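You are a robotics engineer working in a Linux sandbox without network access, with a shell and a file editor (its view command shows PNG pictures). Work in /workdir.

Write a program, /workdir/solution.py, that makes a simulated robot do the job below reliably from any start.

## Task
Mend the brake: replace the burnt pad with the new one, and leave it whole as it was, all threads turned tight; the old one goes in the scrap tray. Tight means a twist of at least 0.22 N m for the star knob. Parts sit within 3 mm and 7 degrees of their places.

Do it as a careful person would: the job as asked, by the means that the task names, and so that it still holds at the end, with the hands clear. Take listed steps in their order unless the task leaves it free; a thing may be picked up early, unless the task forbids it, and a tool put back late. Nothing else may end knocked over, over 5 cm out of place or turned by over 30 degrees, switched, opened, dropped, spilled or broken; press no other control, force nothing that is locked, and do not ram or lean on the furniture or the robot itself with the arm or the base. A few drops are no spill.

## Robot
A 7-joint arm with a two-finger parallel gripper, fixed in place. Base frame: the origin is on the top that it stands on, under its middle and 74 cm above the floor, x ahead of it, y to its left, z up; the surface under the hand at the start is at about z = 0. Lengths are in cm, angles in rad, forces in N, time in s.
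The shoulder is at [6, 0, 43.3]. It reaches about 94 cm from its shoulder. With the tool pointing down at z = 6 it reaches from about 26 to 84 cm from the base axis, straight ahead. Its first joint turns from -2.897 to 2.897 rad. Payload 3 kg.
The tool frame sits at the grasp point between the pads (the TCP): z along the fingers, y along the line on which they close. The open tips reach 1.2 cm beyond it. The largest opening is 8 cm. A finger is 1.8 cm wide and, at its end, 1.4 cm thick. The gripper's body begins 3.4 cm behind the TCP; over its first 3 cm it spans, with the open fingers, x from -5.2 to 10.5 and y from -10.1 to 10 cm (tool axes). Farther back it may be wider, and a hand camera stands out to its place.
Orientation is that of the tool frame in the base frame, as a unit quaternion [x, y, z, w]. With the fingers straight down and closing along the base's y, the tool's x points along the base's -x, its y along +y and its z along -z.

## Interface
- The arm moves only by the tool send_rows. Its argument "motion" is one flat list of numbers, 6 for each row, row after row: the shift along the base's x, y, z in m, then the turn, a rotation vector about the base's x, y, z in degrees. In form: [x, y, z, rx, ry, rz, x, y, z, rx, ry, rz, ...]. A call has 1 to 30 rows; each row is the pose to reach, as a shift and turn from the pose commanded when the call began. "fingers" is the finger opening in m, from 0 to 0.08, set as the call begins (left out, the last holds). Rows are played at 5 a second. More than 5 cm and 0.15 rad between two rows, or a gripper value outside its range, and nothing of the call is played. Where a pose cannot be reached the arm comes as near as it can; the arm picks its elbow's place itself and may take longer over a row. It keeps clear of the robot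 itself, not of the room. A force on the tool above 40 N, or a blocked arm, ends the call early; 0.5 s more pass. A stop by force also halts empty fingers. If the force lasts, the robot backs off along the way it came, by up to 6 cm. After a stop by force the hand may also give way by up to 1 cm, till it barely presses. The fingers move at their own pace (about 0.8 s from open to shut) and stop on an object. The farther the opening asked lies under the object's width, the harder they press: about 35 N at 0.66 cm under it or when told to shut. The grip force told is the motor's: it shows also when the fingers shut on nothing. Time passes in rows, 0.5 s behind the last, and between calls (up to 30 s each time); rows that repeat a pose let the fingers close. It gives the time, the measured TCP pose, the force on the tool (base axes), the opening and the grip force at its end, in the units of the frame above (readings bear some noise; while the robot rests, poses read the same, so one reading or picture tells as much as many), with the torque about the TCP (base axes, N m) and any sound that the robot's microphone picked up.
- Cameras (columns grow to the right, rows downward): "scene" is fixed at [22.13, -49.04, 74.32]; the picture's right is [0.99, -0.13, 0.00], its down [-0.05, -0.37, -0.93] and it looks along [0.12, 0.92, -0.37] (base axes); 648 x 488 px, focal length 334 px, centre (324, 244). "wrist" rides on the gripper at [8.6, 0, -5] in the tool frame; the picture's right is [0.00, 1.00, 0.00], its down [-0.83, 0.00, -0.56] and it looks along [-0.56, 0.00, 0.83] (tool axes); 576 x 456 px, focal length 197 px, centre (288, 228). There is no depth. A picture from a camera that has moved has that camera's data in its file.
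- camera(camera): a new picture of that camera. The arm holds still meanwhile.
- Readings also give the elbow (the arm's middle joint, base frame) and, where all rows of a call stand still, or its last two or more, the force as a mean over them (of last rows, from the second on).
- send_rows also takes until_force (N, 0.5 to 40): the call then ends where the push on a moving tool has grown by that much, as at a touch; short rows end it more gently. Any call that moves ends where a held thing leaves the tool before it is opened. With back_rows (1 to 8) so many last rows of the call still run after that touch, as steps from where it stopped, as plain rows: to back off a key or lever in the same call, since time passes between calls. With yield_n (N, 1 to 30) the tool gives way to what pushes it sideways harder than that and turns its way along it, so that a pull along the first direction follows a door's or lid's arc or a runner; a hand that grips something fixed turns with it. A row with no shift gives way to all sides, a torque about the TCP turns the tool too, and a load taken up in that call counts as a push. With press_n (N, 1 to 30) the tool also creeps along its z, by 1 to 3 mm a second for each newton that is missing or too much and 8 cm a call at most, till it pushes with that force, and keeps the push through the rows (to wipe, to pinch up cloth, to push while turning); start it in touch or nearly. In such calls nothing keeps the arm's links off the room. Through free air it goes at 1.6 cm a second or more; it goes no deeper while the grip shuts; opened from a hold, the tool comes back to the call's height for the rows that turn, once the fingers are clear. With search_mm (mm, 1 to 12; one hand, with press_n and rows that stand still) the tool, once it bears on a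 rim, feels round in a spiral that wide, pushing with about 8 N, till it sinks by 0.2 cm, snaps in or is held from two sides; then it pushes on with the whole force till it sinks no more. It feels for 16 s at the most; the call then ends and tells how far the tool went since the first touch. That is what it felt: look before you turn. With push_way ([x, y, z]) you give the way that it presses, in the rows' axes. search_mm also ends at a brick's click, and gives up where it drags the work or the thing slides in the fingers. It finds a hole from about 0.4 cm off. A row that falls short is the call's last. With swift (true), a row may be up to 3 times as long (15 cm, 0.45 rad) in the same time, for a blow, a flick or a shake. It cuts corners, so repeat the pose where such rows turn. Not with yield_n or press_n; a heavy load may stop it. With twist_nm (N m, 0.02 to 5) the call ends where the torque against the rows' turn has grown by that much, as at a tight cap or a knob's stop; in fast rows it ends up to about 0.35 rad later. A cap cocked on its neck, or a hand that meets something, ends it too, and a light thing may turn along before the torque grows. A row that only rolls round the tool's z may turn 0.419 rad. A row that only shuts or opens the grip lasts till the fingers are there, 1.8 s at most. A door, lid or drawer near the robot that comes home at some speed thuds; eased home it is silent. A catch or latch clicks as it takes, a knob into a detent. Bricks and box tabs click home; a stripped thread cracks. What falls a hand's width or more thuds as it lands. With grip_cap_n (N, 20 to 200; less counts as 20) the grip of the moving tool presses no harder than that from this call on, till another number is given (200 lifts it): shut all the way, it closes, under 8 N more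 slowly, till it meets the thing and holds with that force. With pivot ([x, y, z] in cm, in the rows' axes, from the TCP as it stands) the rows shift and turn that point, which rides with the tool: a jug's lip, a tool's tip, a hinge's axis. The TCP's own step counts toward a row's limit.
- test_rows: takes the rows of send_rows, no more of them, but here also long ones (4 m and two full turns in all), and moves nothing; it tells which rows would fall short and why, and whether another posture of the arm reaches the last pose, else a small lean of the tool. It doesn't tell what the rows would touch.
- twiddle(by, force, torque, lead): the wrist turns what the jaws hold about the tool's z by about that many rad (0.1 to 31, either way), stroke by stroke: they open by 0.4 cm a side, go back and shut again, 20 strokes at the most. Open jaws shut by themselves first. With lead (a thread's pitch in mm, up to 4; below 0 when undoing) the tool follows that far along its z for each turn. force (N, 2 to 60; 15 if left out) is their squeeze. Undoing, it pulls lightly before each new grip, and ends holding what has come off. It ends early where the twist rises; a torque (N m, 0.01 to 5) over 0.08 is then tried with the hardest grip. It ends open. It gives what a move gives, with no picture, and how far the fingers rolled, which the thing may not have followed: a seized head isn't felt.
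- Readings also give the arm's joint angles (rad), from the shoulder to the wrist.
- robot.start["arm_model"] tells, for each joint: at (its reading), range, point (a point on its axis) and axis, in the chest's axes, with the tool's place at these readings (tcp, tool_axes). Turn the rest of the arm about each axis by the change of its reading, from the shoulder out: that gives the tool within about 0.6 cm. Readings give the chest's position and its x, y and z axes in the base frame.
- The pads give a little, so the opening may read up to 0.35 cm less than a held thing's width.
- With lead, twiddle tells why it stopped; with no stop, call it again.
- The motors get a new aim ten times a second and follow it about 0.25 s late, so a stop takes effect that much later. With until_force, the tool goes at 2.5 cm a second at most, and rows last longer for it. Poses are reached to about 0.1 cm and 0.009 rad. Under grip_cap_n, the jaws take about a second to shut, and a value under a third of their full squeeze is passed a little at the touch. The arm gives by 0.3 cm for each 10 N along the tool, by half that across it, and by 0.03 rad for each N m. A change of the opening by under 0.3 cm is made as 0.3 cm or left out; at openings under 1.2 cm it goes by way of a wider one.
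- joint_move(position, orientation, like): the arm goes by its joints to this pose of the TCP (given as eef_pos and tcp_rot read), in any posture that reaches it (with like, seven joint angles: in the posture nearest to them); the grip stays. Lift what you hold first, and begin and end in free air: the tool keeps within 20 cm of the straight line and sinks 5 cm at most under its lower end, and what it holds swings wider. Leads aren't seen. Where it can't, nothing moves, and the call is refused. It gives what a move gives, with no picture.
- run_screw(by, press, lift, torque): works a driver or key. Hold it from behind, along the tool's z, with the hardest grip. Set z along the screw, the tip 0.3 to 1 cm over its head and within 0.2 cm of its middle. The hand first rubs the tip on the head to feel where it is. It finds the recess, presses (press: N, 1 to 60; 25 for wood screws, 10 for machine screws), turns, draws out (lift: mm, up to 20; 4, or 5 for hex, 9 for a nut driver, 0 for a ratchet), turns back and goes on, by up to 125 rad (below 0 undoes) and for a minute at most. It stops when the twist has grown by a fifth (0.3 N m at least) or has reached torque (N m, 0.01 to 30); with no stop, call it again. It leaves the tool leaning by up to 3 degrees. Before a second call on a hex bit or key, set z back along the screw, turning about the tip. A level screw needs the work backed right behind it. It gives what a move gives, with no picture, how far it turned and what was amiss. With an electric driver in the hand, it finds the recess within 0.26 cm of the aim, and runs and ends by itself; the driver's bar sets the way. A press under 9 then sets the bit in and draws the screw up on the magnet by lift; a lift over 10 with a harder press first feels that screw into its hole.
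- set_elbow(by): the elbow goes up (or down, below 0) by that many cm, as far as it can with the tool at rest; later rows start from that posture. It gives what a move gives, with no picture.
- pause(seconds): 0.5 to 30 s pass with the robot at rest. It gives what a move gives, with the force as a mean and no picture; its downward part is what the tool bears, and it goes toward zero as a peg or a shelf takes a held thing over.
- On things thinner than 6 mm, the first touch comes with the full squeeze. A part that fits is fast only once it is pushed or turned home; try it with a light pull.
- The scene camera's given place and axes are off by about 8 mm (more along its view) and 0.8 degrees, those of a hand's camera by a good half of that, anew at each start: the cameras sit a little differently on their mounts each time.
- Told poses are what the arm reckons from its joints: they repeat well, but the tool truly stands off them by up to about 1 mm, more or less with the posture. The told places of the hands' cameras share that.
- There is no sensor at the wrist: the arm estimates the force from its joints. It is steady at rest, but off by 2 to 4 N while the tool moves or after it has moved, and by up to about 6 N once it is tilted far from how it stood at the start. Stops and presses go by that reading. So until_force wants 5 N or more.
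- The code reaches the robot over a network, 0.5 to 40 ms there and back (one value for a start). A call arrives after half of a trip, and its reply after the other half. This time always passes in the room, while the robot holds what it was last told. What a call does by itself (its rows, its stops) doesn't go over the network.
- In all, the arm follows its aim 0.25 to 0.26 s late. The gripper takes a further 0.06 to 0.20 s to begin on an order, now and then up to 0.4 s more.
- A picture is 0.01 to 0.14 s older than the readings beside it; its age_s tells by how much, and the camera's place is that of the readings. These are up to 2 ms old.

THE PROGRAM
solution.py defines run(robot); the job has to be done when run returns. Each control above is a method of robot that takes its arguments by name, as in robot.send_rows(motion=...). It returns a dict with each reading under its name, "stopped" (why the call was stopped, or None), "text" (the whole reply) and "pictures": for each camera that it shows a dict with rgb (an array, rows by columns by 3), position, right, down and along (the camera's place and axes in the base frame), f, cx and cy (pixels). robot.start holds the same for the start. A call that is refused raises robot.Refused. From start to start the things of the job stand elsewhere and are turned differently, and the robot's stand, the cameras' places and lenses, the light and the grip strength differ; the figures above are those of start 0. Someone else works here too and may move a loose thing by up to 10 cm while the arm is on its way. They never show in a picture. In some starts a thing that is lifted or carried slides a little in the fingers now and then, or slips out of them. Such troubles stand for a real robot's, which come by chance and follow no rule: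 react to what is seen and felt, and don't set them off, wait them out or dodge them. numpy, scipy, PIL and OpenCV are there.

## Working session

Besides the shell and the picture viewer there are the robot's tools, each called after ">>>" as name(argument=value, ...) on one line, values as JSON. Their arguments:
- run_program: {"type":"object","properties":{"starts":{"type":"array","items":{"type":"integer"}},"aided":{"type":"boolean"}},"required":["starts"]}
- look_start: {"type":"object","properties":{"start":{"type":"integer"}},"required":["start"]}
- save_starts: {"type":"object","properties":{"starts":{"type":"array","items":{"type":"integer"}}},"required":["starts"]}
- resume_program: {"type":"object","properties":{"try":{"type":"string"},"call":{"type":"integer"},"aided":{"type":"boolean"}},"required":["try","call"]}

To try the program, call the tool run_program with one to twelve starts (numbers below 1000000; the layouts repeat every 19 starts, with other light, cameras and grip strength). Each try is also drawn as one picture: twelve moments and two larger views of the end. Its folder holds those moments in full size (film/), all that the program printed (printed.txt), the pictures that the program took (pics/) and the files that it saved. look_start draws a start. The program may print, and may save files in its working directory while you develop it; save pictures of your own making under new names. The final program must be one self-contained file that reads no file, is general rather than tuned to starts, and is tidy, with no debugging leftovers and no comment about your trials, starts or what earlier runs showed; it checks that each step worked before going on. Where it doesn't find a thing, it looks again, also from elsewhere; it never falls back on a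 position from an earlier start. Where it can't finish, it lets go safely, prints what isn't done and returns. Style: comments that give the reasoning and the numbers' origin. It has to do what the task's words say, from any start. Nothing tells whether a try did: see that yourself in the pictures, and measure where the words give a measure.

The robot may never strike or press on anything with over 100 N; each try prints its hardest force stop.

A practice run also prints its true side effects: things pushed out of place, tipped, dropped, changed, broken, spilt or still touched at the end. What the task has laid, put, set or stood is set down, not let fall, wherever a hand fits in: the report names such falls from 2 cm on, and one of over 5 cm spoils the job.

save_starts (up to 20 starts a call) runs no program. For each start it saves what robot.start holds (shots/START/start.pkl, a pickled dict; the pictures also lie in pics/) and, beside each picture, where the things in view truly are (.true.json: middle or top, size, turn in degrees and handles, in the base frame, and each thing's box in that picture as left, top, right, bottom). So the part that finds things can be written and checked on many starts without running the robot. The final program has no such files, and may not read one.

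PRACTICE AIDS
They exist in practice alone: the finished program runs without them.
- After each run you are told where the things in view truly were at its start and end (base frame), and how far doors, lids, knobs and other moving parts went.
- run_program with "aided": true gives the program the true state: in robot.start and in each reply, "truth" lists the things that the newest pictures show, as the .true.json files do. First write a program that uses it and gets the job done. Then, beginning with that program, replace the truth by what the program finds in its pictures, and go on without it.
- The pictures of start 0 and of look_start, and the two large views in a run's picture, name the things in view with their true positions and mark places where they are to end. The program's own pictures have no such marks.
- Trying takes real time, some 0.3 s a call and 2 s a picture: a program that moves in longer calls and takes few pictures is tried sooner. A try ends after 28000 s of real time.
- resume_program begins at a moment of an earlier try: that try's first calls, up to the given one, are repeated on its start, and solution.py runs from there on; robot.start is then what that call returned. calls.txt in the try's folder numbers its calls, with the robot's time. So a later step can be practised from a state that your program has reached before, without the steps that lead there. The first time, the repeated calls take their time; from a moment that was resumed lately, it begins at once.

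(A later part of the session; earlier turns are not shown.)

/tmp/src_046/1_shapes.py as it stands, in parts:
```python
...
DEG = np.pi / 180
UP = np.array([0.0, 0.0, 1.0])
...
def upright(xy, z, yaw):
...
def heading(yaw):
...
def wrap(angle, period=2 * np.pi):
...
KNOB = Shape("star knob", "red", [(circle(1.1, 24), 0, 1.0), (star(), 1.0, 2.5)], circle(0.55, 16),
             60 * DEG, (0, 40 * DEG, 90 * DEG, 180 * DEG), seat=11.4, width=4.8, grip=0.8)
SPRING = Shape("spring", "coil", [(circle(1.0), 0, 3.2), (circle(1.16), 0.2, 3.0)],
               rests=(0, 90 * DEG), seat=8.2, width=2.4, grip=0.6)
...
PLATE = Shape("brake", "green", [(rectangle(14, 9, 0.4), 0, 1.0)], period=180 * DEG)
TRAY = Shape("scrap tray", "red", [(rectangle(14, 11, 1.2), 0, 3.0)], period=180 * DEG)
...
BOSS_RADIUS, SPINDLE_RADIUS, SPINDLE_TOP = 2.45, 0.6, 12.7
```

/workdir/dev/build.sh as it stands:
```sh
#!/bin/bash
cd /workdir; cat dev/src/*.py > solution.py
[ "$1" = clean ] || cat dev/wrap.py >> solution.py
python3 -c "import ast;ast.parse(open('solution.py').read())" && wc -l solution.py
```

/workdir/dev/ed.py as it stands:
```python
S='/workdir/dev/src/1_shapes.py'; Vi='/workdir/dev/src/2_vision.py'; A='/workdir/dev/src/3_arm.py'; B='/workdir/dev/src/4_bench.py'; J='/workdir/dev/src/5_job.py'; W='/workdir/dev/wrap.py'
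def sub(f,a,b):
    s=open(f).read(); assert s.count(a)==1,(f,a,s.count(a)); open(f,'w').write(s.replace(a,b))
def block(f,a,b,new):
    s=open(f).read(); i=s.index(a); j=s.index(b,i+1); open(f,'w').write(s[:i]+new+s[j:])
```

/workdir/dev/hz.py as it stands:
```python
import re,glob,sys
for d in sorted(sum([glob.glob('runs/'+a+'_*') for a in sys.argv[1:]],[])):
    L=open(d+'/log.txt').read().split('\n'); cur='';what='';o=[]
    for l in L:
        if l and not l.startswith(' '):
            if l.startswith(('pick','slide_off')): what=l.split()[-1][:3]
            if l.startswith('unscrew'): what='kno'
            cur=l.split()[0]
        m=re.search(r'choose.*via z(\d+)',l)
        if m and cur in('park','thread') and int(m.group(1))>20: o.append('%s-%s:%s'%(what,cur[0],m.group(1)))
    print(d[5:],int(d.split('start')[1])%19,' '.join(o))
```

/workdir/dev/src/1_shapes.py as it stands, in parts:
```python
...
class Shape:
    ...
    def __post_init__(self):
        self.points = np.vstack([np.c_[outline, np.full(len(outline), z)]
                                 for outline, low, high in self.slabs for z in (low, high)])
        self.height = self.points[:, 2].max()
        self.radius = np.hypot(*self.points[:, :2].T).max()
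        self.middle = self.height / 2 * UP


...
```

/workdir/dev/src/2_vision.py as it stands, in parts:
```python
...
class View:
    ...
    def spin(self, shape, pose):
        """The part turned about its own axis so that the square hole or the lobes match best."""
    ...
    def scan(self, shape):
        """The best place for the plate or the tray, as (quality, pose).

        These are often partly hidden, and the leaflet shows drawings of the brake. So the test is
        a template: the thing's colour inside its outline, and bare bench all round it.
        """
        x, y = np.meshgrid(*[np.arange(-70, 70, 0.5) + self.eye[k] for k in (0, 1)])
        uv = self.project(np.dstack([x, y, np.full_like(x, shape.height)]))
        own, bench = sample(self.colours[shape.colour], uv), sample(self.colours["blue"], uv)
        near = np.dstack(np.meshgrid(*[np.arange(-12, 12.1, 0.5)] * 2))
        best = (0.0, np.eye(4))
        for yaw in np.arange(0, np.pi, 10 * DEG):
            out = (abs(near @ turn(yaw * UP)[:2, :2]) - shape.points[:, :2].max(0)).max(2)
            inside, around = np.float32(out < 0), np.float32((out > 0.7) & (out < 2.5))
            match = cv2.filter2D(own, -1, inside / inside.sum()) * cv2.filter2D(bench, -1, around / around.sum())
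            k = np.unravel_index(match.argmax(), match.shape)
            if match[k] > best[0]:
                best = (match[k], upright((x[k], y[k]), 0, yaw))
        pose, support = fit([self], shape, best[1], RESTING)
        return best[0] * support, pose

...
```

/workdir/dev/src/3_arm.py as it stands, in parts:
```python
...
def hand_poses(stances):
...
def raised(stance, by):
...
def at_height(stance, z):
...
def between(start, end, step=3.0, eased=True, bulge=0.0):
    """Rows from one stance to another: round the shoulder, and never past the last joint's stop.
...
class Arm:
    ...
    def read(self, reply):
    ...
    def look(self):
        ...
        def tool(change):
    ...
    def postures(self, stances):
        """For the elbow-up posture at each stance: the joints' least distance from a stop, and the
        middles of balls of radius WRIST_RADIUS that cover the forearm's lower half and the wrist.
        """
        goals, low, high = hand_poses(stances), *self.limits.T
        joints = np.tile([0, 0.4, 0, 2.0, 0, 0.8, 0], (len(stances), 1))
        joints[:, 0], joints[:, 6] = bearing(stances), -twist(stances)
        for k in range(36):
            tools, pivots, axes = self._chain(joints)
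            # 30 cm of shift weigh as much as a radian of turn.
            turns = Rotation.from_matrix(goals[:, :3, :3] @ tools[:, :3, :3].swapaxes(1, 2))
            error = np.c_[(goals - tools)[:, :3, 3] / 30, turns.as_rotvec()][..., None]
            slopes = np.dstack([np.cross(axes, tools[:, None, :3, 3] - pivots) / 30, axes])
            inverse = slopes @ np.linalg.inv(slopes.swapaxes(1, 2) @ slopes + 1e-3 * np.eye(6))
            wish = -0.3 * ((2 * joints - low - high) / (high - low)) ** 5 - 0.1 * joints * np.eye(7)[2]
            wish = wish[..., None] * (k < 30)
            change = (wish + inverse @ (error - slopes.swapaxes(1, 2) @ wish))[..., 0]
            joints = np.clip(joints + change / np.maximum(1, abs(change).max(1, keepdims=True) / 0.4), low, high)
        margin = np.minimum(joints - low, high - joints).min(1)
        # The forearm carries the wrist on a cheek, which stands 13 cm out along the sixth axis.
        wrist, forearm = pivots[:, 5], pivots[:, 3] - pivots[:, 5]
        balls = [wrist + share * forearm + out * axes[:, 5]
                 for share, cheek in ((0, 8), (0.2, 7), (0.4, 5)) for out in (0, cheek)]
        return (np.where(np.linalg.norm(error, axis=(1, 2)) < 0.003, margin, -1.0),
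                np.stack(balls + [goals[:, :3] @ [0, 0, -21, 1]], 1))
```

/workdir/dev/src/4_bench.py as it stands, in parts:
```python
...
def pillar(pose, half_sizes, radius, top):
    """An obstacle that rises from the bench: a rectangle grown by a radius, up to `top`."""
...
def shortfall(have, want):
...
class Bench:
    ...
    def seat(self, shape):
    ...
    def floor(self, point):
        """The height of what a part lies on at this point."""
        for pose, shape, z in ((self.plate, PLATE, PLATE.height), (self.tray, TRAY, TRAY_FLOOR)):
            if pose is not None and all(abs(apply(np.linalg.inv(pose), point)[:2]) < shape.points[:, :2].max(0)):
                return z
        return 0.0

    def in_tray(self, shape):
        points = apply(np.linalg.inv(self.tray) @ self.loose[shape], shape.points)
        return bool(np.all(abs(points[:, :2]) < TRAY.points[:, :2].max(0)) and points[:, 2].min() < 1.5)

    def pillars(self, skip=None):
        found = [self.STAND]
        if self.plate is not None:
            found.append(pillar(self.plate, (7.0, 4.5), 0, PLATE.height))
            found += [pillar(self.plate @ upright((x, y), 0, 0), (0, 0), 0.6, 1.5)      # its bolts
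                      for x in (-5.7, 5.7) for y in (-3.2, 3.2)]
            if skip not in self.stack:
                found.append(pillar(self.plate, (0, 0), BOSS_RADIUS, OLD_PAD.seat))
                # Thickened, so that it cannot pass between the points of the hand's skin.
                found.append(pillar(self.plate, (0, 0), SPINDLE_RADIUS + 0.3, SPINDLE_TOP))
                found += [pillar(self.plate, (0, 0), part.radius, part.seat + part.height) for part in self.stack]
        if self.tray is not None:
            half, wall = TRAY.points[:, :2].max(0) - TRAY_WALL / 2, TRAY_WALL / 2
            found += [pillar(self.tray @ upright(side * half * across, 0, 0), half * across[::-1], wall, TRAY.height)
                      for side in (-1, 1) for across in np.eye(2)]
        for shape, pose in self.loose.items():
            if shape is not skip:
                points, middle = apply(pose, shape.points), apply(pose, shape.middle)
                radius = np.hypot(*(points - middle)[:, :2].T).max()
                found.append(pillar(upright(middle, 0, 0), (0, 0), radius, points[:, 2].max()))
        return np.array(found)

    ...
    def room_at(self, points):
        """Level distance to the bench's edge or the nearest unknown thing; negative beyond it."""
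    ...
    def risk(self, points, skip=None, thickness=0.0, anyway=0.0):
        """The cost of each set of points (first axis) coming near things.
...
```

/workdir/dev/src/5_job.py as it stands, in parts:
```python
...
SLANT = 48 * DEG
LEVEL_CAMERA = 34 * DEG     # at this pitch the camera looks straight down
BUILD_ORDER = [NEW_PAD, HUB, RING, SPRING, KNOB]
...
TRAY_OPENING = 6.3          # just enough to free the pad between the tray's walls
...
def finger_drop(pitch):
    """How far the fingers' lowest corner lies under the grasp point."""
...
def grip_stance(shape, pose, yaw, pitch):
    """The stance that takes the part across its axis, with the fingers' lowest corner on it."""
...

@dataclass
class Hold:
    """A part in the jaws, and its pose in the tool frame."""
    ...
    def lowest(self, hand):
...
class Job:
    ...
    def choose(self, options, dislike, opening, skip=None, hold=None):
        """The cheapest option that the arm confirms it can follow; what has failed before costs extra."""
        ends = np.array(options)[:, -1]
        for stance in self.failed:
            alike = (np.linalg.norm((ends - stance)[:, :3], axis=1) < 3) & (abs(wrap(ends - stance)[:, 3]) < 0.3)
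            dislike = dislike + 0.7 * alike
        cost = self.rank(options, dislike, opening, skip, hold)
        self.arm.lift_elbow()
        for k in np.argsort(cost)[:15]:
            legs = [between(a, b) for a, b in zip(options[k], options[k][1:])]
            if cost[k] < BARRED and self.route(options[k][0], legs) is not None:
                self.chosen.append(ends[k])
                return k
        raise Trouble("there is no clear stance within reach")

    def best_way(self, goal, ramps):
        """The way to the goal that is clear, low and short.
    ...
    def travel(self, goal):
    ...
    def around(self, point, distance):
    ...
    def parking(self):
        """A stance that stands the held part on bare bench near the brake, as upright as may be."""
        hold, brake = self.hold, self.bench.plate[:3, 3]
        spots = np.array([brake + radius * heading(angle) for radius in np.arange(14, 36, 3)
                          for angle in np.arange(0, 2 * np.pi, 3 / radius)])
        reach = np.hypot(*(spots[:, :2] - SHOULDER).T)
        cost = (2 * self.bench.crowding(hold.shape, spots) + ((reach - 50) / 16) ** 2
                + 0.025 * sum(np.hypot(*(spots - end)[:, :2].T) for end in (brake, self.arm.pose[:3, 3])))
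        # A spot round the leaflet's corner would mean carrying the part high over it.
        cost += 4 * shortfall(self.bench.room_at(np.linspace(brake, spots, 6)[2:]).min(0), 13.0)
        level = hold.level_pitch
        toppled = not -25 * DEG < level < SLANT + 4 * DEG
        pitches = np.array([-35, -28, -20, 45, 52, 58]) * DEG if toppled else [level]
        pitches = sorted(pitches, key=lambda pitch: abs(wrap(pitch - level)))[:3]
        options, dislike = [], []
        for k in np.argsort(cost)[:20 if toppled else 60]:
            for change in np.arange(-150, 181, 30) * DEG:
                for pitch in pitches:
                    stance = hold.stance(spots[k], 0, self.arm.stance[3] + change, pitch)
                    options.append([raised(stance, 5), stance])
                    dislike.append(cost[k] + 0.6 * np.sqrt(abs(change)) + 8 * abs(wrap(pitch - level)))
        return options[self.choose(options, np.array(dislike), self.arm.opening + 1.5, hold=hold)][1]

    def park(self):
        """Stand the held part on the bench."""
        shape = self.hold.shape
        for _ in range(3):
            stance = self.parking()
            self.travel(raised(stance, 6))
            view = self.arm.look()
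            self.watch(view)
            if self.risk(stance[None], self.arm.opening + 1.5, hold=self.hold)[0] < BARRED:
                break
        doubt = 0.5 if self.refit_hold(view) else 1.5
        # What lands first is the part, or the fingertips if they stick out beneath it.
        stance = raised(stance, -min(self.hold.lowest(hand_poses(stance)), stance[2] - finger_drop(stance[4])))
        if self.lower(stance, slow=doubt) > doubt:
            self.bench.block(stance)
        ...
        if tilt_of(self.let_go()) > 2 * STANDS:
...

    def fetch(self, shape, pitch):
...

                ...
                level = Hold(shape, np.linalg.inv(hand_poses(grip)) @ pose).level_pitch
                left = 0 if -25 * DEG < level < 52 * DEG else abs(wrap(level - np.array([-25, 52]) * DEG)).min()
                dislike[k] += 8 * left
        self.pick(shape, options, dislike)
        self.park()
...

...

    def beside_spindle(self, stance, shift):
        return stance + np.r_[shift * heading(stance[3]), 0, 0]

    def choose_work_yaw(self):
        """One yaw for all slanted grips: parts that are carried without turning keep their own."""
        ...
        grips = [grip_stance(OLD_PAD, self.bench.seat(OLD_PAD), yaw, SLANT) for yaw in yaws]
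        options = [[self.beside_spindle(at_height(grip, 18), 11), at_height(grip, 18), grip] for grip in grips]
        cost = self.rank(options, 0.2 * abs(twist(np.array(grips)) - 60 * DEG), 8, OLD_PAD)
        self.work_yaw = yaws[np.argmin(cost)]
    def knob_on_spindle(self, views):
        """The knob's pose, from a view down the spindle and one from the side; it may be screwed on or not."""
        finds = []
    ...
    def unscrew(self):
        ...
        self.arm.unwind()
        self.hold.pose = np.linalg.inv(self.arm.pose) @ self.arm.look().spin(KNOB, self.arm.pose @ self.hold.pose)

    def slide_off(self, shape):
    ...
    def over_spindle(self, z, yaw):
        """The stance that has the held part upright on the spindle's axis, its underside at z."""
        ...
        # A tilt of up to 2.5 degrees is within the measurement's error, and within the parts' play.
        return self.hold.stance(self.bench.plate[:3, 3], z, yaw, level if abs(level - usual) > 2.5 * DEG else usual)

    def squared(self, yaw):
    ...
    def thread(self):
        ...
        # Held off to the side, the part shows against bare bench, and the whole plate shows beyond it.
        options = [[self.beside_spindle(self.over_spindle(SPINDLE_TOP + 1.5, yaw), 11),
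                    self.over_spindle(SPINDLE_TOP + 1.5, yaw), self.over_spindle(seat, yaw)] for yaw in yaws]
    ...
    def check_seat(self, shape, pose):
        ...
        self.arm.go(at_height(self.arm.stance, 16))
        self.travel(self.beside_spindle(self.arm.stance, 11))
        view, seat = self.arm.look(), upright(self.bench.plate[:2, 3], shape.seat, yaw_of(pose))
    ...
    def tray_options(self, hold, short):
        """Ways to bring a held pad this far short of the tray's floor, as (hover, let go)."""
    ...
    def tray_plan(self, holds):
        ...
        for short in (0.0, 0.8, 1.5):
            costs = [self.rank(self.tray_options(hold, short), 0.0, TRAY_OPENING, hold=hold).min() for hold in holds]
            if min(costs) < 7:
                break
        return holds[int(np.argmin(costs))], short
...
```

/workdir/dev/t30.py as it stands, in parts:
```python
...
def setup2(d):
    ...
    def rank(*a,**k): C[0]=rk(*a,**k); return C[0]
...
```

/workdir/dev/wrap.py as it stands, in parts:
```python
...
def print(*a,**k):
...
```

View /tmp/m.png

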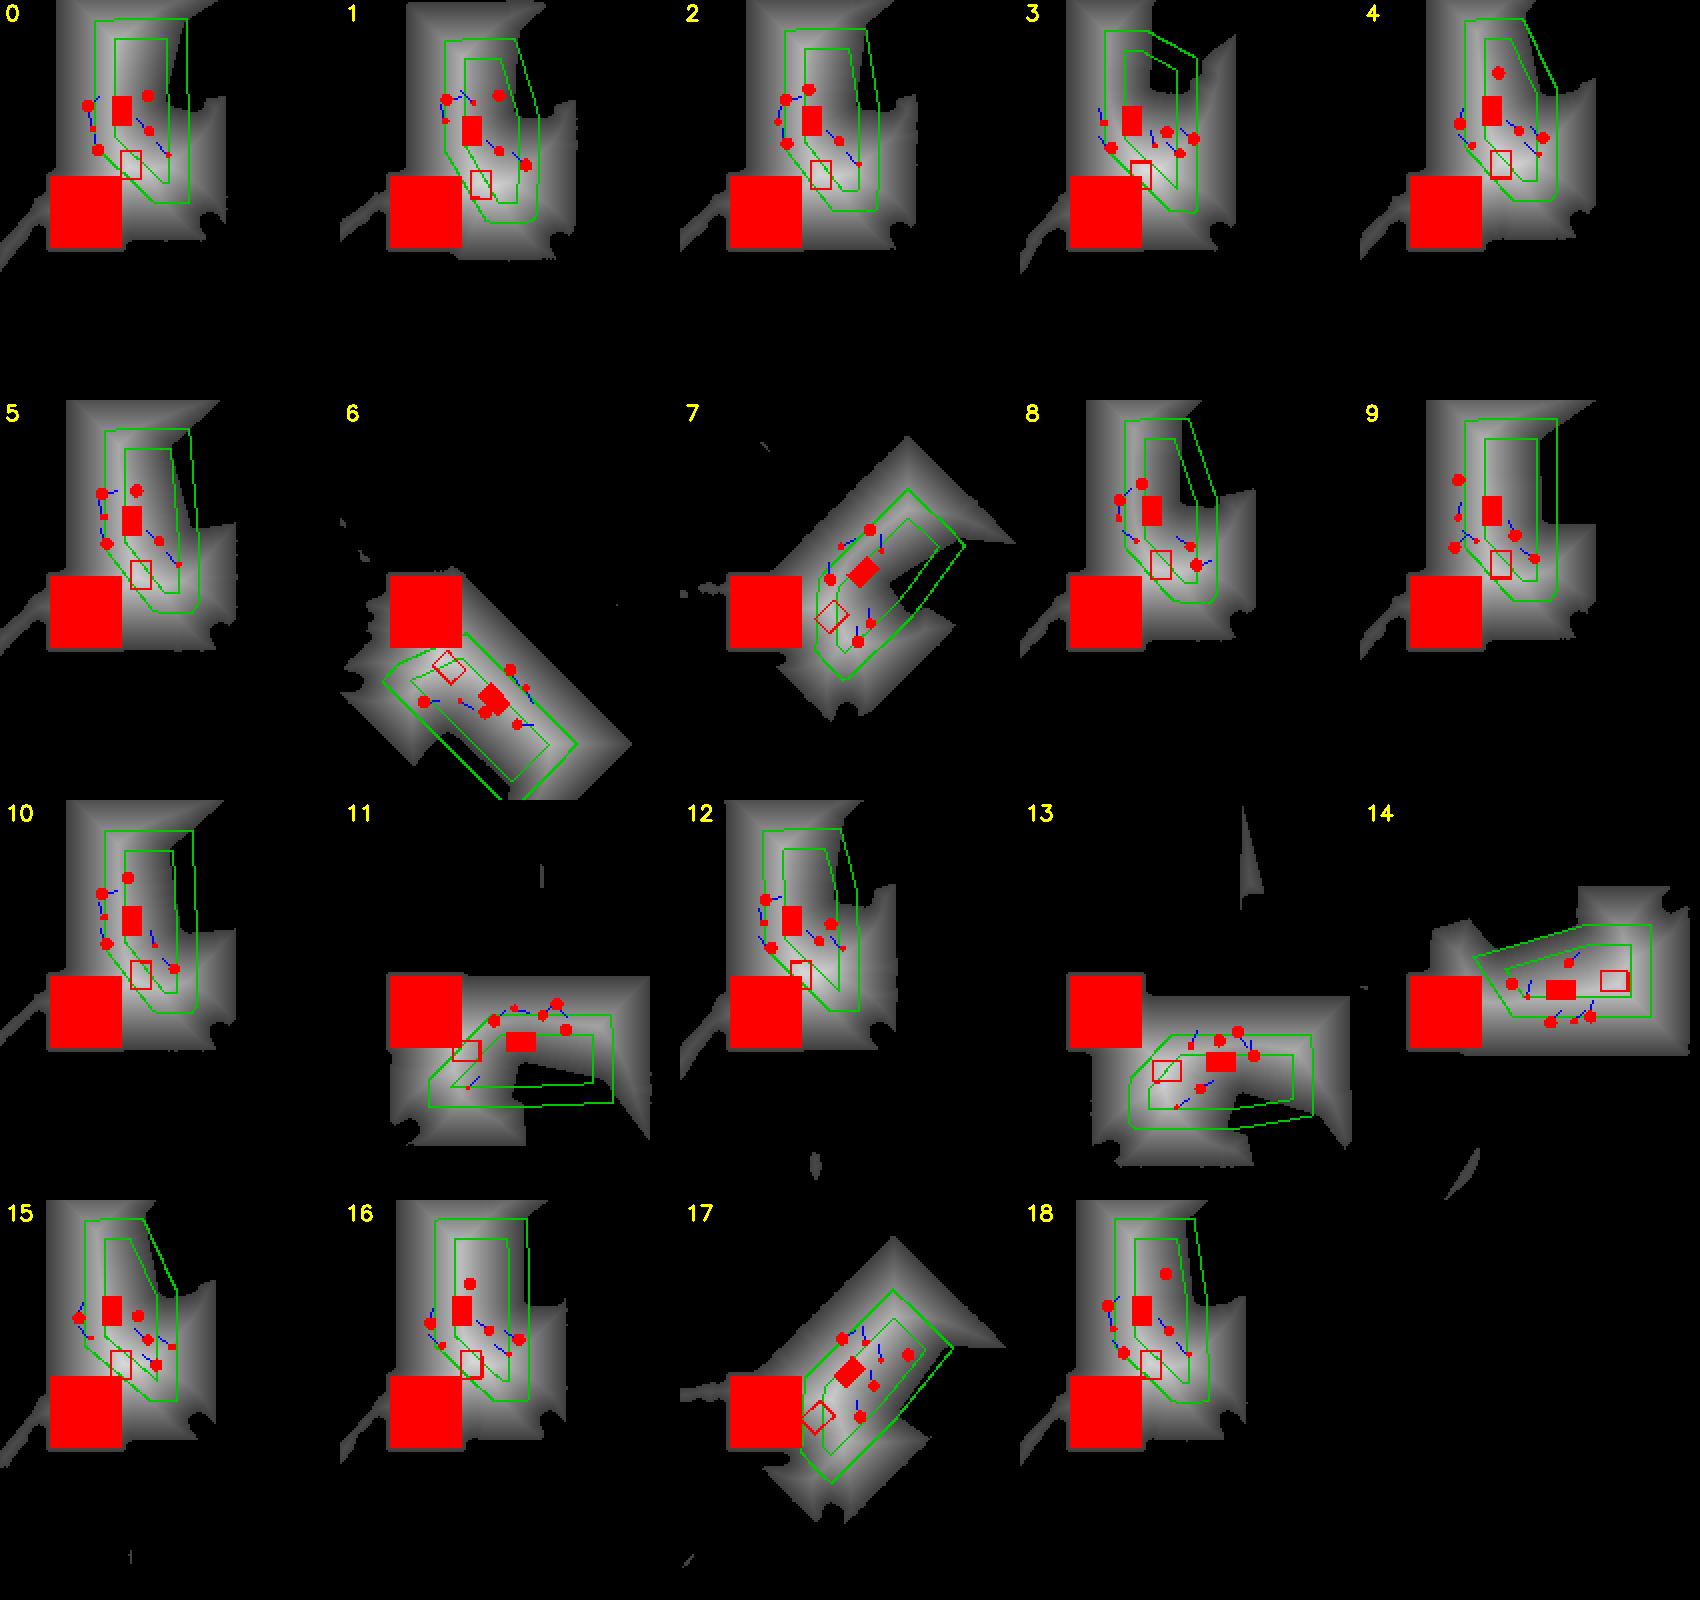

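```bash
cd /workdir; python3 - <<'E'
exec(open('dev/ed.py').read())
sub(J,'''        # A spot round the leaflet's corner would mean carrying the part high over it.
        cost += 4 * shortfall(self.bench.room_at(np.linspace(brake, spots, 6)[2:]).min(0), 13.0)
''','')
sub(Vi,'''            inside, around = np.float32(out < 0), np.float32((out > 0.7) & (out < 2.5))
            match = cv2.filter2D(own, -1, inside / inside.sum()) * cv2.filter2D(bench, -1, around / around.sum())
''','''            inside, around = (np.float32(zone / zone.sum()) for zone in (out < 0, (out > 0.7) & (out < 2.5)))
            match = cv2.filter2D(own, -1, inside) * cv2.filter2D(bench, -1, around)
''')
sub(A,'''            joints = np.clip(joints + change / np.maximum(1, abs(change).max(1, keepdims=True) / 0.4), low, high)
''','''            change /= np.maximum(1, abs(change).max(1, keepdims=True) / 0.4)
            joints = np.clip(joints + change, low, high)
''')
sub(S,'''        self.middle = self.height / 2 * UP
''','''        self.extent = self.points[:, :2].max(0)     # half its length and width
        self.middle = self.height / 2 * UP
''')
for f in (Vi,B):
    s=open(f).read(); s=s.replace('shape.points[:, :2].max(0)','shape.extent').replace('TRAY.points[:, :2].max(0)','TRAY.extent'); open(f,'w').write(s)
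sub(B,"pillar(self.plate, (7.0, 4.5), 0, PLATE.height)","pillar(self.plate, PLATE.extent, 0, PLATE.height)")
sub(B,'''                found += [pillar(self.plate, (0, 0), part.radius, part.seat + part.height) for part in self.stack]
''','''                found += [pillar(self.plate, (0, 0), part.radius, part.seat + part.height)
                          for part in self.stack]
''')
sub(B,'''            found += [pillar(self.tray @ upright(side * half * across, 0, 0), half * across[::-1], wall, TRAY.height)
                      for side in (-1, 1) for across in np.eye(2)]
''','''            found += [pillar(self.tray @ upright(side * half * axis, 0, 0), half * axis[::-1], wall,
                             TRAY.height) for side in (-1, 1) for axis in np.eye(2)]
''')
sub(J,'''        for stance in self.failed:
            alike = (np.linalg.norm((ends - stance)[:, :3], axis=1) < 3) & (abs(wrap(ends - stance)[:, 3]) < 0.3)
''','''        for stance in self.failed:
            apart = ends - stance
            alike = (np.linalg.norm(apart[:, :3], axis=1) < 3) & (abs(wrap(apart[:, 3])) < 0.3)
''')
sub(J,'''        stance = raised(stance, -min(self.hold.lowest(hand_poses(stance)), stance[2] - finger_drop(stance[4])))
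''','''        lowest = min(self.hold.lowest(hand_poses(stance)), stance[2] - finger_drop(stance[4]))
        stance = raised(stance, -lowest)
''')
sub(J,'''                left = 0 if -25 * DEG < level < 52 * DEG else abs(wrap(level - np.array([-25, 52]) * DEG)).min()
                dislike[k] += 8 * left
''','''                if not PITCH_RANGE[0] < level < PITCH_RANGE[1]:
                    dislike[k] += 8 * abs(wrap(level - PITCH_RANGE)).min()
''')
sub(J,"toppled = not -25 * DEG < level < SLANT + 4 * DEG","toppled = not PITCH_RANGE[0] < level < PITCH_RANGE[1]")
sub(J,'''LEVEL_CAMERA = 34''','''PITCH_RANGE = np.array([-25, 52]) * DEG     # beyond these, camera or body would touch the bench
LEVEL_CAMERA = 34''')
sub(J,'''        options = [[self.beside_spindle(at_height(grip, 18), 11), at_height(grip, 18), grip] for grip in grips]
''','''        options = [[beside_spindle(at_height(grip, 18)), at_height(grip, 18), grip] for grip in grips]
''')
sub(J,'''    def beside_spindle(self, stance, shift):
        return stance + np.r_[shift * heading(stance[3]), 0, 0]

''','')
sub(J,'''@dataclass
class Hold:''','''def beside_spindle(stance):
    """Drawn back from over the spindle, till the hand no longer hides the brake from its camera."""
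    return stance + np.r_[11 * heading(stance[3]), 0, 0]


@dataclass
class Hold:''')
sub(J,"self.beside_spindle(self.over_spindle(SPINDLE_TOP + 1.5, yaw), 11),","beside_spindle(self.over_spindle(SPINDLE_TOP + 1.5, yaw)),")
sub(J,"self.travel(self.beside_spindle(self.arm.stance, 11))","self.travel(beside_spindle(self.arm.stance))")
sub(J,'''"""The knob's pose, from a view down the spindle and one from the side; it may be screwed on or not."""''','''"""The knob's pose, screwed on or not, from a view down the spindle and one from the side."""''')
sub(J,'''        self.hold.pose = np.linalg.inv(self.arm.pose) @ self.arm.look().spin(KNOB, self.arm.pose @ self.hold.pose)
''','''        pose = self.arm.look().spin(KNOB, self.arm.pose @ self.hold.pose)
        self.hold.pose = np.linalg.inv(self.arm.pose) @ pose
''')
sub(J,'''        return self.hold.stance(self.bench.plate[:3, 3], z, yaw, level if abs(level - usual) > 2.5 * DEG else usual)
''','''        pitch = level if abs(level - usual) > 2.5 * DEG else usual
        return self.hold.stance(self.bench.plate[:3, 3], z, yaw, pitch)
''')
sub(J,'''            costs = [self.rank(self.tray_options(hold, short), 0.0, TRAY_OPENING, hold=hold).min() for hold in holds]
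''','''            costs = [self.rank(self.tray_options(hold, short), 0.0, TRAY_OPENING, hold=hold).min()
                     for hold in holds]
''')
E
cat dev/src/*.py | awk 'length>110{print length": "$0}'
cat > dev/t36.py <<'E'
exec(open('/workdir/dev/t30.py').read().split("D={}")[0])
j,views=setup2('runs/058_start2025')
for sh,goal in ((KNOB,[55.89,2.72,8,30*DEG,0]),(SPRING,[18.83,-33.13,8,45*DEG,48*DEG])):
    g=grip_stance(sh,j.bench.seat(sh),j.work_yaw if sh is SPRING else 35*DEG,0 if sh is KNOB else SLANT)
    j.hold=Hold(sh,np.linalg.inv(hand_poses(g))@j.bench.seat(sh)); j.bench.stack.remove(sh); j.arm.pose=hand_poses(at_height(g,16.5)); j.arm.opening=sh.width
    goal=np.array(goal); print(j.best_way(goal,False)[:,2].max())
    across=np.vstack([j.arm.stance,between(j.arm.stance,goal,2.0,False)])
    for z in (17,19,25,31,34):
        rows=np.array([at_height(r,z-1.5) for r in across]); print(z,j.risk(rows,sh.width,hold=j.hold),j.bench.risk(j.arm.postures(rows)[1],thickness=6).max())
E
python3 dev/t36.py
```

```text
20.5
17 [6.45 3.28 1.74 0.52 0.06 0.   0.   0.   0.   0.   0.   0.  ] 0.0
19 [2.56 2.06 1.22 0.44 0.04 0.   0.   0.   0.   0.   0.   0.  ] 0.0
25 [2.56 1.26 0.31 0.   0.   0.   0.   0.   0.   0.   0.   0.  ] 0.0
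31 [0. 0. 0. 0. 0. 0. 0. 0. 0. 0. 0. 0.] 0.0
34 [0. 0. 0. 0. 0. 0. 0. 0. 0. 0. 0. 0.] 0.0
34.5
17 [ 0.8   0.97  1.44  5.76  8.29 13.53 16.64 16.64 16.64 16.64 16.   16.   14.12 14.12 12.96  7.84  5.76  2.56  0.64  0.16  0.  ] 3.1266644413985216
19 [ 0.    0.16  1.44  5.76  8.29 13.53 16.64 16.64 16.64 16.64 16.   16.   14.12 12.79 10.24  7.84  5.76  2.56  0.64  0.16  0.  ] 2.1737782668845127
25 [ 0.    0.16  1.44  5.13  6.65 10.24 12.35 12.35 12.35 11.83  9.73  7.84  6.24  4.77  4.24  3.12  1.79  0.73  0.22  0.    0.  ] 0.0
31 [0.   0.   0.09 0.65 1.06 1.24 1.24 1.24 1.24 1.24 1.24 1.24 1.24 0.65 0.26 0.   0.   0.   0.   0.   0.  ] 0.0
34 [0.   0.   0.   0.   0.01 0.12 0.07 0.01 0.   0.03 0.   0.   0.   0.   0.   0.   0.   0.   0.   0.   0.  ] 0.0
```

```bash
cd /workdir; dev/build.sh; cat > dev/tr.sh <<'E'
#!/bin/bash
cd /workdir
for d in runs/$1_*; do echo "== ${d#runs/} $(grep -c . $d/log.txt)"; awk '/^[a-z]/ && !/^recover/{cur=$0} /^TROUBLE/{print "  ["cur"] "$0} /^un(tangle|hook)/{print "  "$0}' $d/log.txt | sed 's/; the commanded pose is now the measured one//; s/TROUBLE //; s/stopped in row [0-9]*: //; s/the held thing left the tool.*/SLIP/' | cut -c1-150; done | awk '/^==/{printf "\n%s",$2;next}{printf "%s;",$0}'; echo; python3 dev/hz.py $1 | awk 'NF>2' | tr '\n' ';'; echo; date
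E
chmod +x dev/tr.sh
```

```text
1836 solution.py
```

>>> run_program(starts=[2028,2029,2030,2031,2032,2033,2034,2035,2036,2037,2038,2044], aided=true)

```text
start 2028: the program ran to its end; ended at 915 s after 335 calls; force stops 0; side effects: none; picture: runs/059_start2028/film.png
truly, at the start (base frame, cm): new pad middle [30.4, 18.6, 0.5], turned -138.0 degrees; brake hub middle [55.0, 15.5, 5.6], turned 0.0 degrees; brass thrust ring middle [55.0, 15.5, 7.7], turned 0.0 degrees; yellow spring middle [55.0, 15.5, 9.8], turned 0.0 degrees; star knob middle [55.0, 15.5, 12.6], turned 0.0 degrees; burnt pad middle [55.0, 15.5, 3.4], turned 0.0 degrees; scrap tray top [82.0, 20.0, 0.3], turned 180.0 degrees
truly, at the end (base frame, cm): new pad middle [55.1, 15.5, 3.4], turned 180.0 degrees; brake hub middle [55.0, 15.4, 5.6], turned 15.0 degrees; brass thrust ring middle [55.0, 15.5, 7.7], turned 0.0 degrees; yellow spring middle [54.9, 15.5, 9.8], turned -19.0 degrees; star knob middle [55.0, 15.5, 12.6], turned 35.0 degrees; burnt pad middle [82.0, 19.7, 0.9], turned 53.0 degrees; scrap tray top [82.0, 20.0, 0.3], turned 180.0 degrees; scrap tray middle [82.0, 20.0, 1.5], turned 0.0 degrees; leaflet middle [40.4, 50.2, 13.3], turned 18.0 degrees
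The brake is mended.

start 2029: the program ran to its end; ended at 913 s after 339 calls; force stops 0; side effects: none; picture: runs/059_start2029/film.png
truly, at the start (base frame, cm): new pad middle [23.5, 52.3, 0.5], turned -3.0 degrees; brake hub middle [10.5, 55.0, 5.6], turned -90.0 degrees; star knob middle [10.5, 55.0, 12.6], turned -90.0 degrees; scrap tray top [15.0, 28.0, 0.3], turned 90.0 degrees
truly, at the end (base frame, cm): brake hub middle [10.5, 55.0, 5.6], turned -90.0 degrees; star knob middle [10.5, 55.0, 12.6], turned -140.0 degrees; burnt pad middle [15.5, 28.6, 0.9], turned 154.0 degrees; scrap tray top [15.0, 28.0, 0.3], turned 90.0 degrees; scrap tray middle [15.0, 28.0, 1.5], turned -90.0 degrees; leaflet middle [40.0, 83.3, 13.3], turned -79.0 degrees
The brake is mended.

start 2030: the program ran to its end; ended at 930 s after 339 calls; force stops 0; side effects: none; picture: runs/059_start2030/film.png
truly, at the start (base frame, cm): new pad middle [19.2, 68.4, 0.5], turned -7.0 degrees; brake hub middle [15.5, 55.0, 5.6], turned -90.0 degrees; brass thrust ring middle [15.5, 55.0, 7.7], turned -90.0 degrees; yellow spring middle [15.5, 55.0, 9.8], turned -90.0 degrees; star knob middle [15.5, 55.0, 12.6], turned -90.0 degrees; burnt pad middle [15.5, 55.0, 3.4], turned -90.0 degrees; scrap tray top [20.0, 28.0, 0.3], turned 90.0 degrees
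truly, at the end (base frame, cm): new pad middle [15.5, 55.0, 3.4], turned -2.0 degrees; brake hub middle [15.5, 55.0, 5.6], turned -90.0 degrees; yellow spring middle [15.5, 55.0, 9.8], turned -91.0 degrees; star knob middle [15.5, 55.0, 12.6], turned -145.0 degrees; burnt pad middle [20.7, 28.1, 0.9], turned 121.0 degrees; scrap tray top [20.0, 28.0, 0.3], turned 90.0 degrees; scrap tray middle [20.0, 28.0, 1.5], turned -90.0 degrees
The brake is mended.

start 2031: the program ran to its end; ended at 907 s after 379 calls; force stops 0; side effects: none; picture: runs/059_start2031/film.png
truly, at the start (base frame, cm): new pad middle [68.9, 33.1, 0.5], turned -164.0 degrees; brake hub middle [39.2, 24.4, 5.6], turned -135.0 degrees; brass thrust ring middle [39.2, 24.4, 7.7], turned -135.0 degrees; yellow spring middle [39.2, 24.4, 9.8], turned -135.0 degrees; star knob middle [39.2, 24.4, 12.6], turned -135.0 degrees; burnt pad middle [39.2, 24.4, 3.4], turned -135.0 degrees; scrap tray top [23.3, 2.1, 0.3], turned 45.0 degrees; scrap tray middle [23.3, 2.1, 1.5], turned -135.0 degrees; leaflet middle [83.1, 14.7, 13.3], turned -126.0 degrees
truly, at the end (base frame, cm): new pad middle [39.2, 24.4, 3.4], turned 133.0 degrees; brake hub middle [39.3, 24.3, 5.6], turned -136.0 degrees; brass thrust ring middle [39.2, 24.4, 7.7], turned -135.0 degrees; yellow spring middle [39.2, 24.5, 9.8], turned -134.0 degrees; star knob middle [39.2, 24.4, 12.6], turned 113.0 degrees; burnt pad middle [24.4, 2.3, 0.9], turned 114.0 degrees; scrap tray top [23.4, 2.3, 0.3], turned 45.0 degrees; scrap tray middle [23.4, 2.3, 1.5], turned -135.0 degrees
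The brake is mended.

start 2032: the program ran to its end; ended at 881 s after 343 calls; force stops 0; side effects: none; picture: runs/059_start2032/film.png
truly, at the start (base frame, cm): new pad middle [27.2, 73.1, 0.5], turned -112.0 degrees; brake hub middle [15.5, 55.0, 5.6], turned -90.0 degrees; star knob middle [15.5, 55.0, 12.6], turned -90.0 degrees; scrap tray top [20.0, 28.0, 0.3], turned 90.0 degrees; trial roll middle [59.0, 0.0, 4.9], turned -60.0 degrees; scrap tray middle [20.0, 28.0, 1.5], turned -90.0 degrees
truly, at the end (base frame, cm): brake hub middle [15.5, 55.0, 5.6], turned -91.0 degrees; star knob middle [15.5, 55.0, 12.6], turned -148.0 degrees; burnt pad middle [20.7, 28.1, 0.9], turned 120.0 degrees; scrap tray top [20.0, 28.0, 0.3], turned 90.0 degrees; scrap tray middle [20.0, 28.0, 1.5], turned -90.0 degrees; leaflet middle [48.9, 78.9, 13.3], turned -84.0 degrees
The brake is mended.

start 2033: the program ran to its end; ended at 947 s after 339 calls; force stops 0; side effects: none; picture: runs/059_start2033/film.png
truly, at the start (base frame, cm): new pad middle [28.4, 62.7, 0.5], turned 165.0 degrees; brake hub middle [15.5, 55.0, 5.6], turned -90.0 degrees; brass thrust ring middle [15.5, 55.0, 7.7], turned -90.0 degrees; yellow spring middle [15.5, 55.0, 9.8], turned -90.0 degrees; star knob middle [15.5, 55.0, 12.6], turned -90.0 degrees; burnt pad middle [15.5, 55.0, 3.4], turned -90.0 degrees; scrap tray top [20.0, 28.0, 0.3], turned 90.0 degrees
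truly, at the end (base frame, cm): brake hub middle [15.4, 55.0, 5.6], turned -89.0 degrees; yellow spring middle [15.5, 55.1, 9.8], turned -90.0 degrees; star knob middle [15.5, 55.0, 12.6], turned -151.0 degrees; burnt pad middle [20.7, 28.2, 0.9], turned 120.0 degrees; scrap tray top [20.0, 28.0, 0.3], turned 90.0 degrees; scrap tray middle [20.0, 28.0, 1.5], turned -90.0 degrees
The brake is mended.

start 2034: the program ran to its end; ended at 1077 s after 515 calls; force stops 0; side effects: none; picture: runs/059_start2034/film.png
truly, at the start (base frame, cm): new pad middle [33.8, 62.2, 0.5], turned 151.0 degrees; brake hub middle [20.5, 45.0, 5.6], turned -90.0 degrees; yellow spring middle [20.5, 45.0, 9.8], turned -90.0 degrees; star knob middle [20.5, 45.0, 12.6], turned -90.0 degrees; scrap tray top [25.0, 18.0, 0.3], turned 90.0 degrees; scrap tray middle [25.0, 18.0, 1.5], turned -90.0 degrees
truly, at the end (base frame, cm): brake hub middle [20.5, 44.9, 5.6], turned -123.0 degrees; yellow spring middle [20.6, 45.1, 9.8], turned -116.0 degrees; star knob middle [20.5, 45.0, 12.6], turned 87.0 degrees; burnt pad middle [25.6, 18.1, 0.9], turned 73.0 degrees; scrap tray top [25.0, 18.0, 0.3], turned 90.0 degrees; scrap tray middle [25.0, 18.0, 1.5], turned -90.0 degrees; leaflet middle [52.4, 72.5, 13.3], turned -94.0 degrees
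The brake is mended.

start 2035: the program ran to its end; ended at 903 s after 363 calls; force stops 0; side effects: none; picture: runs/059_start2035/film.png
truly, at the start (base frame, cm): new pad middle [18.9, 65.8, 0.5], turned -72.0 degrees; brake hub middle [20.5, 50.0, 5.6], turned -90.0 degrees; star knob middle [20.5, 50.0, 12.6], turned -90.0 degrees; burnt pad middle [20.5, 50.0, 3.4], turned -90.0 degrees; scrap tray top [25.0, 23.0, 0.3], turned 90.0 degrees; scrap tray middle [25.0, 23.0, 1.5], turned -90.0 degrees
truly, at the end (base frame, cm): star knob middle [20.5, 50.0, 12.6], turned 83.0 degrees; burnt pad middle [25.0, 23.2, 0.9], turned -138.0 degrees; scrap tray top [25.0, 23.0, 0.3], turned 90.0 degrees; scrap tray middle [25.0, 23.0, 1.5], turned -90.0 degrees; leaflet middle [54.3, 75.9, 13.3], turned -98.0 degrees
The brake is mended.

start 2036: the program ran to its end; ended at 911 s after 335 calls; force stops 0; side effects: none; picture: runs/059_start2036/film.png
truly, at the start (base frame, cm): new pad middle [27.9, 44.3, 0.5], turned 109.0 degrees; brake hub middle [10.5, 50.0, 5.6], turned -90.0 degrees; star knob middle [10.5, 50.0, 12.6], turned -90.0 degrees; scrap tray top [15.0, 23.0, 0.3], turned 90.0 degrees
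truly, at the end (base frame, cm): star knob middle [10.5, 50.0, 12.6], turned -142.0 degrees; burnt pad middle [16.5, 24.4, 0.9], turned 155.0 degrees; scrap tray top [15.0, 23.1, 0.3], turned 90.0 degrees; leaflet middle [29.9, 85.1, 13.3], turned -91.0 degrees; scrap tray middle [15.0, 23.1, 1.5], turned -90.0 degrees
The brake is mended.

start 2037: the program ran to its end; ended at 925 s after 335 calls; force stops 0; side effects: none; picture: runs/059_start2037/film.png
truly, at the start (base frame, cm): new pad middle [24.0, 73.7, 0.5], turned -172.0 degrees; brake hub middle [20.5, 55.0, 5.6], turned -90.0 degrees; brass thrust ring middle [20.5, 55.0, 7.7], turned -90.0 degrees; yellow spring middle [20.5, 55.0, 9.8], turned -90.0 degrees; star knob middle [20.5, 55.0, 12.6], turned -90.0 degrees; burnt pad middle [20.5, 55.0, 3.4], turned -90.0 degrees; scrap tray top [25.0, 28.0, 0.3], turned 90.0 degrees
truly, at the end (base frame, cm): new pad middle [20.5, 55.0, 3.4], turned 180.0 degrees; brake hub middle [20.5, 55.0, 5.6], turned -89.0 degrees; brass thrust ring middle [20.4, 55.0, 7.7], turned -90.0 degrees; yellow spring middle [20.5, 55.0, 9.8], turned 105.0 degrees; star knob middle [20.5, 55.0, 12.6], turned -153.0 degrees; burnt pad middle [24.9, 28.0, 0.9], turned 156.0 degrees; scrap tray top [25.0, 28.0, 0.3], turned 90.0 degrees; scrap tray middle [25.0, 28.0, 1.5], turned -90.0 degrees; leaflet middle [50.5, 83.8, 13.3], turned -79.0 degrees
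The brake is mended.

start 2038: the program ran to its end; ended at 928 s after 347 calls; force stops 0; side effects: none; picture: runs/059_start2038/film.png
truly, at the start (base frame, cm): new pad middle [22.9, 65.1, 0.5], turned 147.0 degrees; brake hub middle [20.5, 50.0, 5.6], turned -90.0 degrees; brass thrust ring middle [20.5, 50.0, 7.7], turned -90.0 degrees; yellow spring middle [20.5, 50.0, 9.8], turned -90.0 degrees; star knob middle [20.5, 50.0, 12.6], turned -90.0 degrees; burnt pad middle [20.5, 50.0, 3.4], turned -90.0 degrees; scrap tray top [25.0, 23.0, 0.3], turned 90.0 degrees
truly, at the end (base frame, cm): new pad middle [20.5, 50.0, 3.4], turned 177.0 degrees; brake hub middle [20.5, 50.0, 5.6], turned -90.0 degrees; brass thrust ring middle [20.5, 50.0, 7.7], turned -91.0 degrees; yellow spring middle [20.6, 50.0, 9.8], turned -90.0 degrees; star knob middle [20.5, 50.0, 12.6], turned -96.0 degrees; burnt pad middle [25.0, 23.1, 0.9], turned 11.0 degrees; scrap tray top [25.0, 23.0, 0.3], turned 90.0 degrees; leaflet middle [54.2, 68.5, 13.3], turned -75.0 degrees; scrap tray middle [25.0, 23.0, 1.5], turned -90.0 degrees
The brake is mended.

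start 2044: the program ran to its end; ended at 1046 s after 424 calls; force stops 0; side effects: none; picture: runs/059_start2044/film.png
truly, at the start (base frame, cm): new pad middle [66.9, -4.5, 0.5], turned -175.0 degrees; brake hub middle [45.0, -10.5, 5.6], turned -180.0 degrees; brass thrust ring middle [45.0, -10.5, 7.7], turned -180.0 degrees; yellow spring middle [45.0, -10.5, 9.8], turned -180.0 degrees; star knob middle [45.0, -10.5, 12.6], turned -180.0 degrees; burnt pad middle [45.0, -10.5, 3.4], turned -180.0 degrees; scrap tray top [18.0, -15.0, 0.3], turned 0.0 degrees; leaflet middle [63.2, -33.8, 13.3], turned 168.0 degrees
truly, at the end (base frame, cm): new pad middle [45.0, -10.5, 3.4], turned 179.0 degrees; brake hub middle [45.0, -10.5, 5.6], turned -147.0 degrees; brass thrust ring middle [45.0, -10.5, 7.7], turned -180.0 degrees; yellow spring middle [45.1, -10.5, 9.8], turned -180.0 degrees; star knob middle [45.0, -10.5, 12.6], turned 27.0 degrees; burnt pad middle [18.8, -15.6, 0.9], turned 84.0 degrees; scrap tray top [18.1, -15.0, 0.3], turned 0.0 degrees; leaflet middle [63.2, -33.8, 13.3], turned 168.0 degrees; scrap tray middle [18.1, -15.0, 1.5], turned -180.0 degrees
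The brake is mended.
```

```bash
cd /workdir; dev/tr.sh 059
```

```text
059_start2028
059_start2029
059_start2030
059_start2031  [park] SLIP;  [thread] SLIP;
059_start2032
059_start2033
059_start2034  [thread] SLIP;  [slide_off new pad] the jaws missed the new pad (last support 0.72);  [park] SLIP;  [thread] SLIP;  [pick star knob] SLIP;  [pick star knob] SLIP;
059_start2035  [slide_off hub] SLIP;
059_start2036
059_start2037
059_start2038
059_start2044  [park] SLIP;  [thread] SLIP;
059_start2030 16 pad-t:24;059_start2032 18 pad-t:22;059_start2033 0 pad-t:22;059_start2037 4 pad-t:24 hub-t:21;059_start2038 5 pad-t:24;059_start2044 11 kno-p:29 spr-p:34 hub-p:34 hub-t:35 hub-t:33 spr-t:34;
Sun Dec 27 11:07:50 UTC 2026
```

```bash
cd /workdir; python3 dev/slips.py > /tmp/sl.txt; wc -l /tmp/sl.txt; grep -e 'pick burnt' /tmp/sl.txt; grep -v -e 'send_rows' -e ' pause ' -e set_elbow -e ' pic' -e ' test ' runs/059_start2034/log.txt | grep -B6 -A14 'jaws missed' | cut -c1-150; grep -h check_seat runs/059*/log.txt | awk '{print $2,$(NF-2)}' | sort | uniq -c
```

```text
91 /tmp/sl.txt
037_start22 pick burnt p | retrieve burnt pad [ 0.4  67.   16.41] ->  [0.3, 67.4, 0.5] y8.0 t0 d 0.4
046_start1025 pick burnt p | retrieve burnt pad [30.25 46.89 10.81] ->  [29.9, 47.3, 0.5] y-97.0 t0 d 0.5
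048_start2004 pick burnt p | retrieve burnt pad [15.   28.06 10.92] ->  [11.9, 29.2, 0.5] y-165.0 t0 d 3.3
051_start2018 pick burnt p | retrieve burnt pad [ 4.61 59.4  10.85] ->  [4.2, 60.3, 0.5] y167.0 t0 d 1.0
recover
retrieve new pad
slide_off new pad
   choose [20.21 45.34  4.59] tw60 yaw132 p48 cost 0.00 (best 0.00) via z16
   refit_plate [20.45 45.06  0.  ] y90.1 t0.0 s0.72
   lower -0.07
TROUBLE the jaws missed the new pad (last support 0.72)
recover
search new pad
   choose [16.38 49.52 31.03] tw70 yaw148 p34 cost 0.00 (best 0.00) via z31
inspect new pad
   choose [17.65 54.77 11.03] tw70 yaw148 p34 cost 0.00 (best 0.00) via z31
   choose [14.   48.85 11.07] tw68 yaw148 p34 cost 0.00 (best 0.00) via z11
   inspect [21.27 52.27  1.48] y-29.0 t24.5 TRUE [21.3, 52.2, 1.6] y55.0 t25
pick new pad
   choose [21.28 51.9   2.62] tw198 yaw-88 p-20 cost 4.50 (best 4.50) via z17
   confirm new pad [21.41 51.97  1.48] y-30.5 t24.5 s0.87 TRUE [21.3, 52.2, 1.6] y55.0 t25
   lower 0.18
park
   choose [ 7.89 59.76  1.54] tw182 yaw-90 p5 cost 1.56 (best 1.56) via z10
TROUBLE stopped in row 13: the held thing left the tool; the commanded pose is now the measured one (last support 0.87)
     12 hub 5.6]
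     12 new 3.5]
     12 spring 9.8]
     12 thrust 7.8]
```

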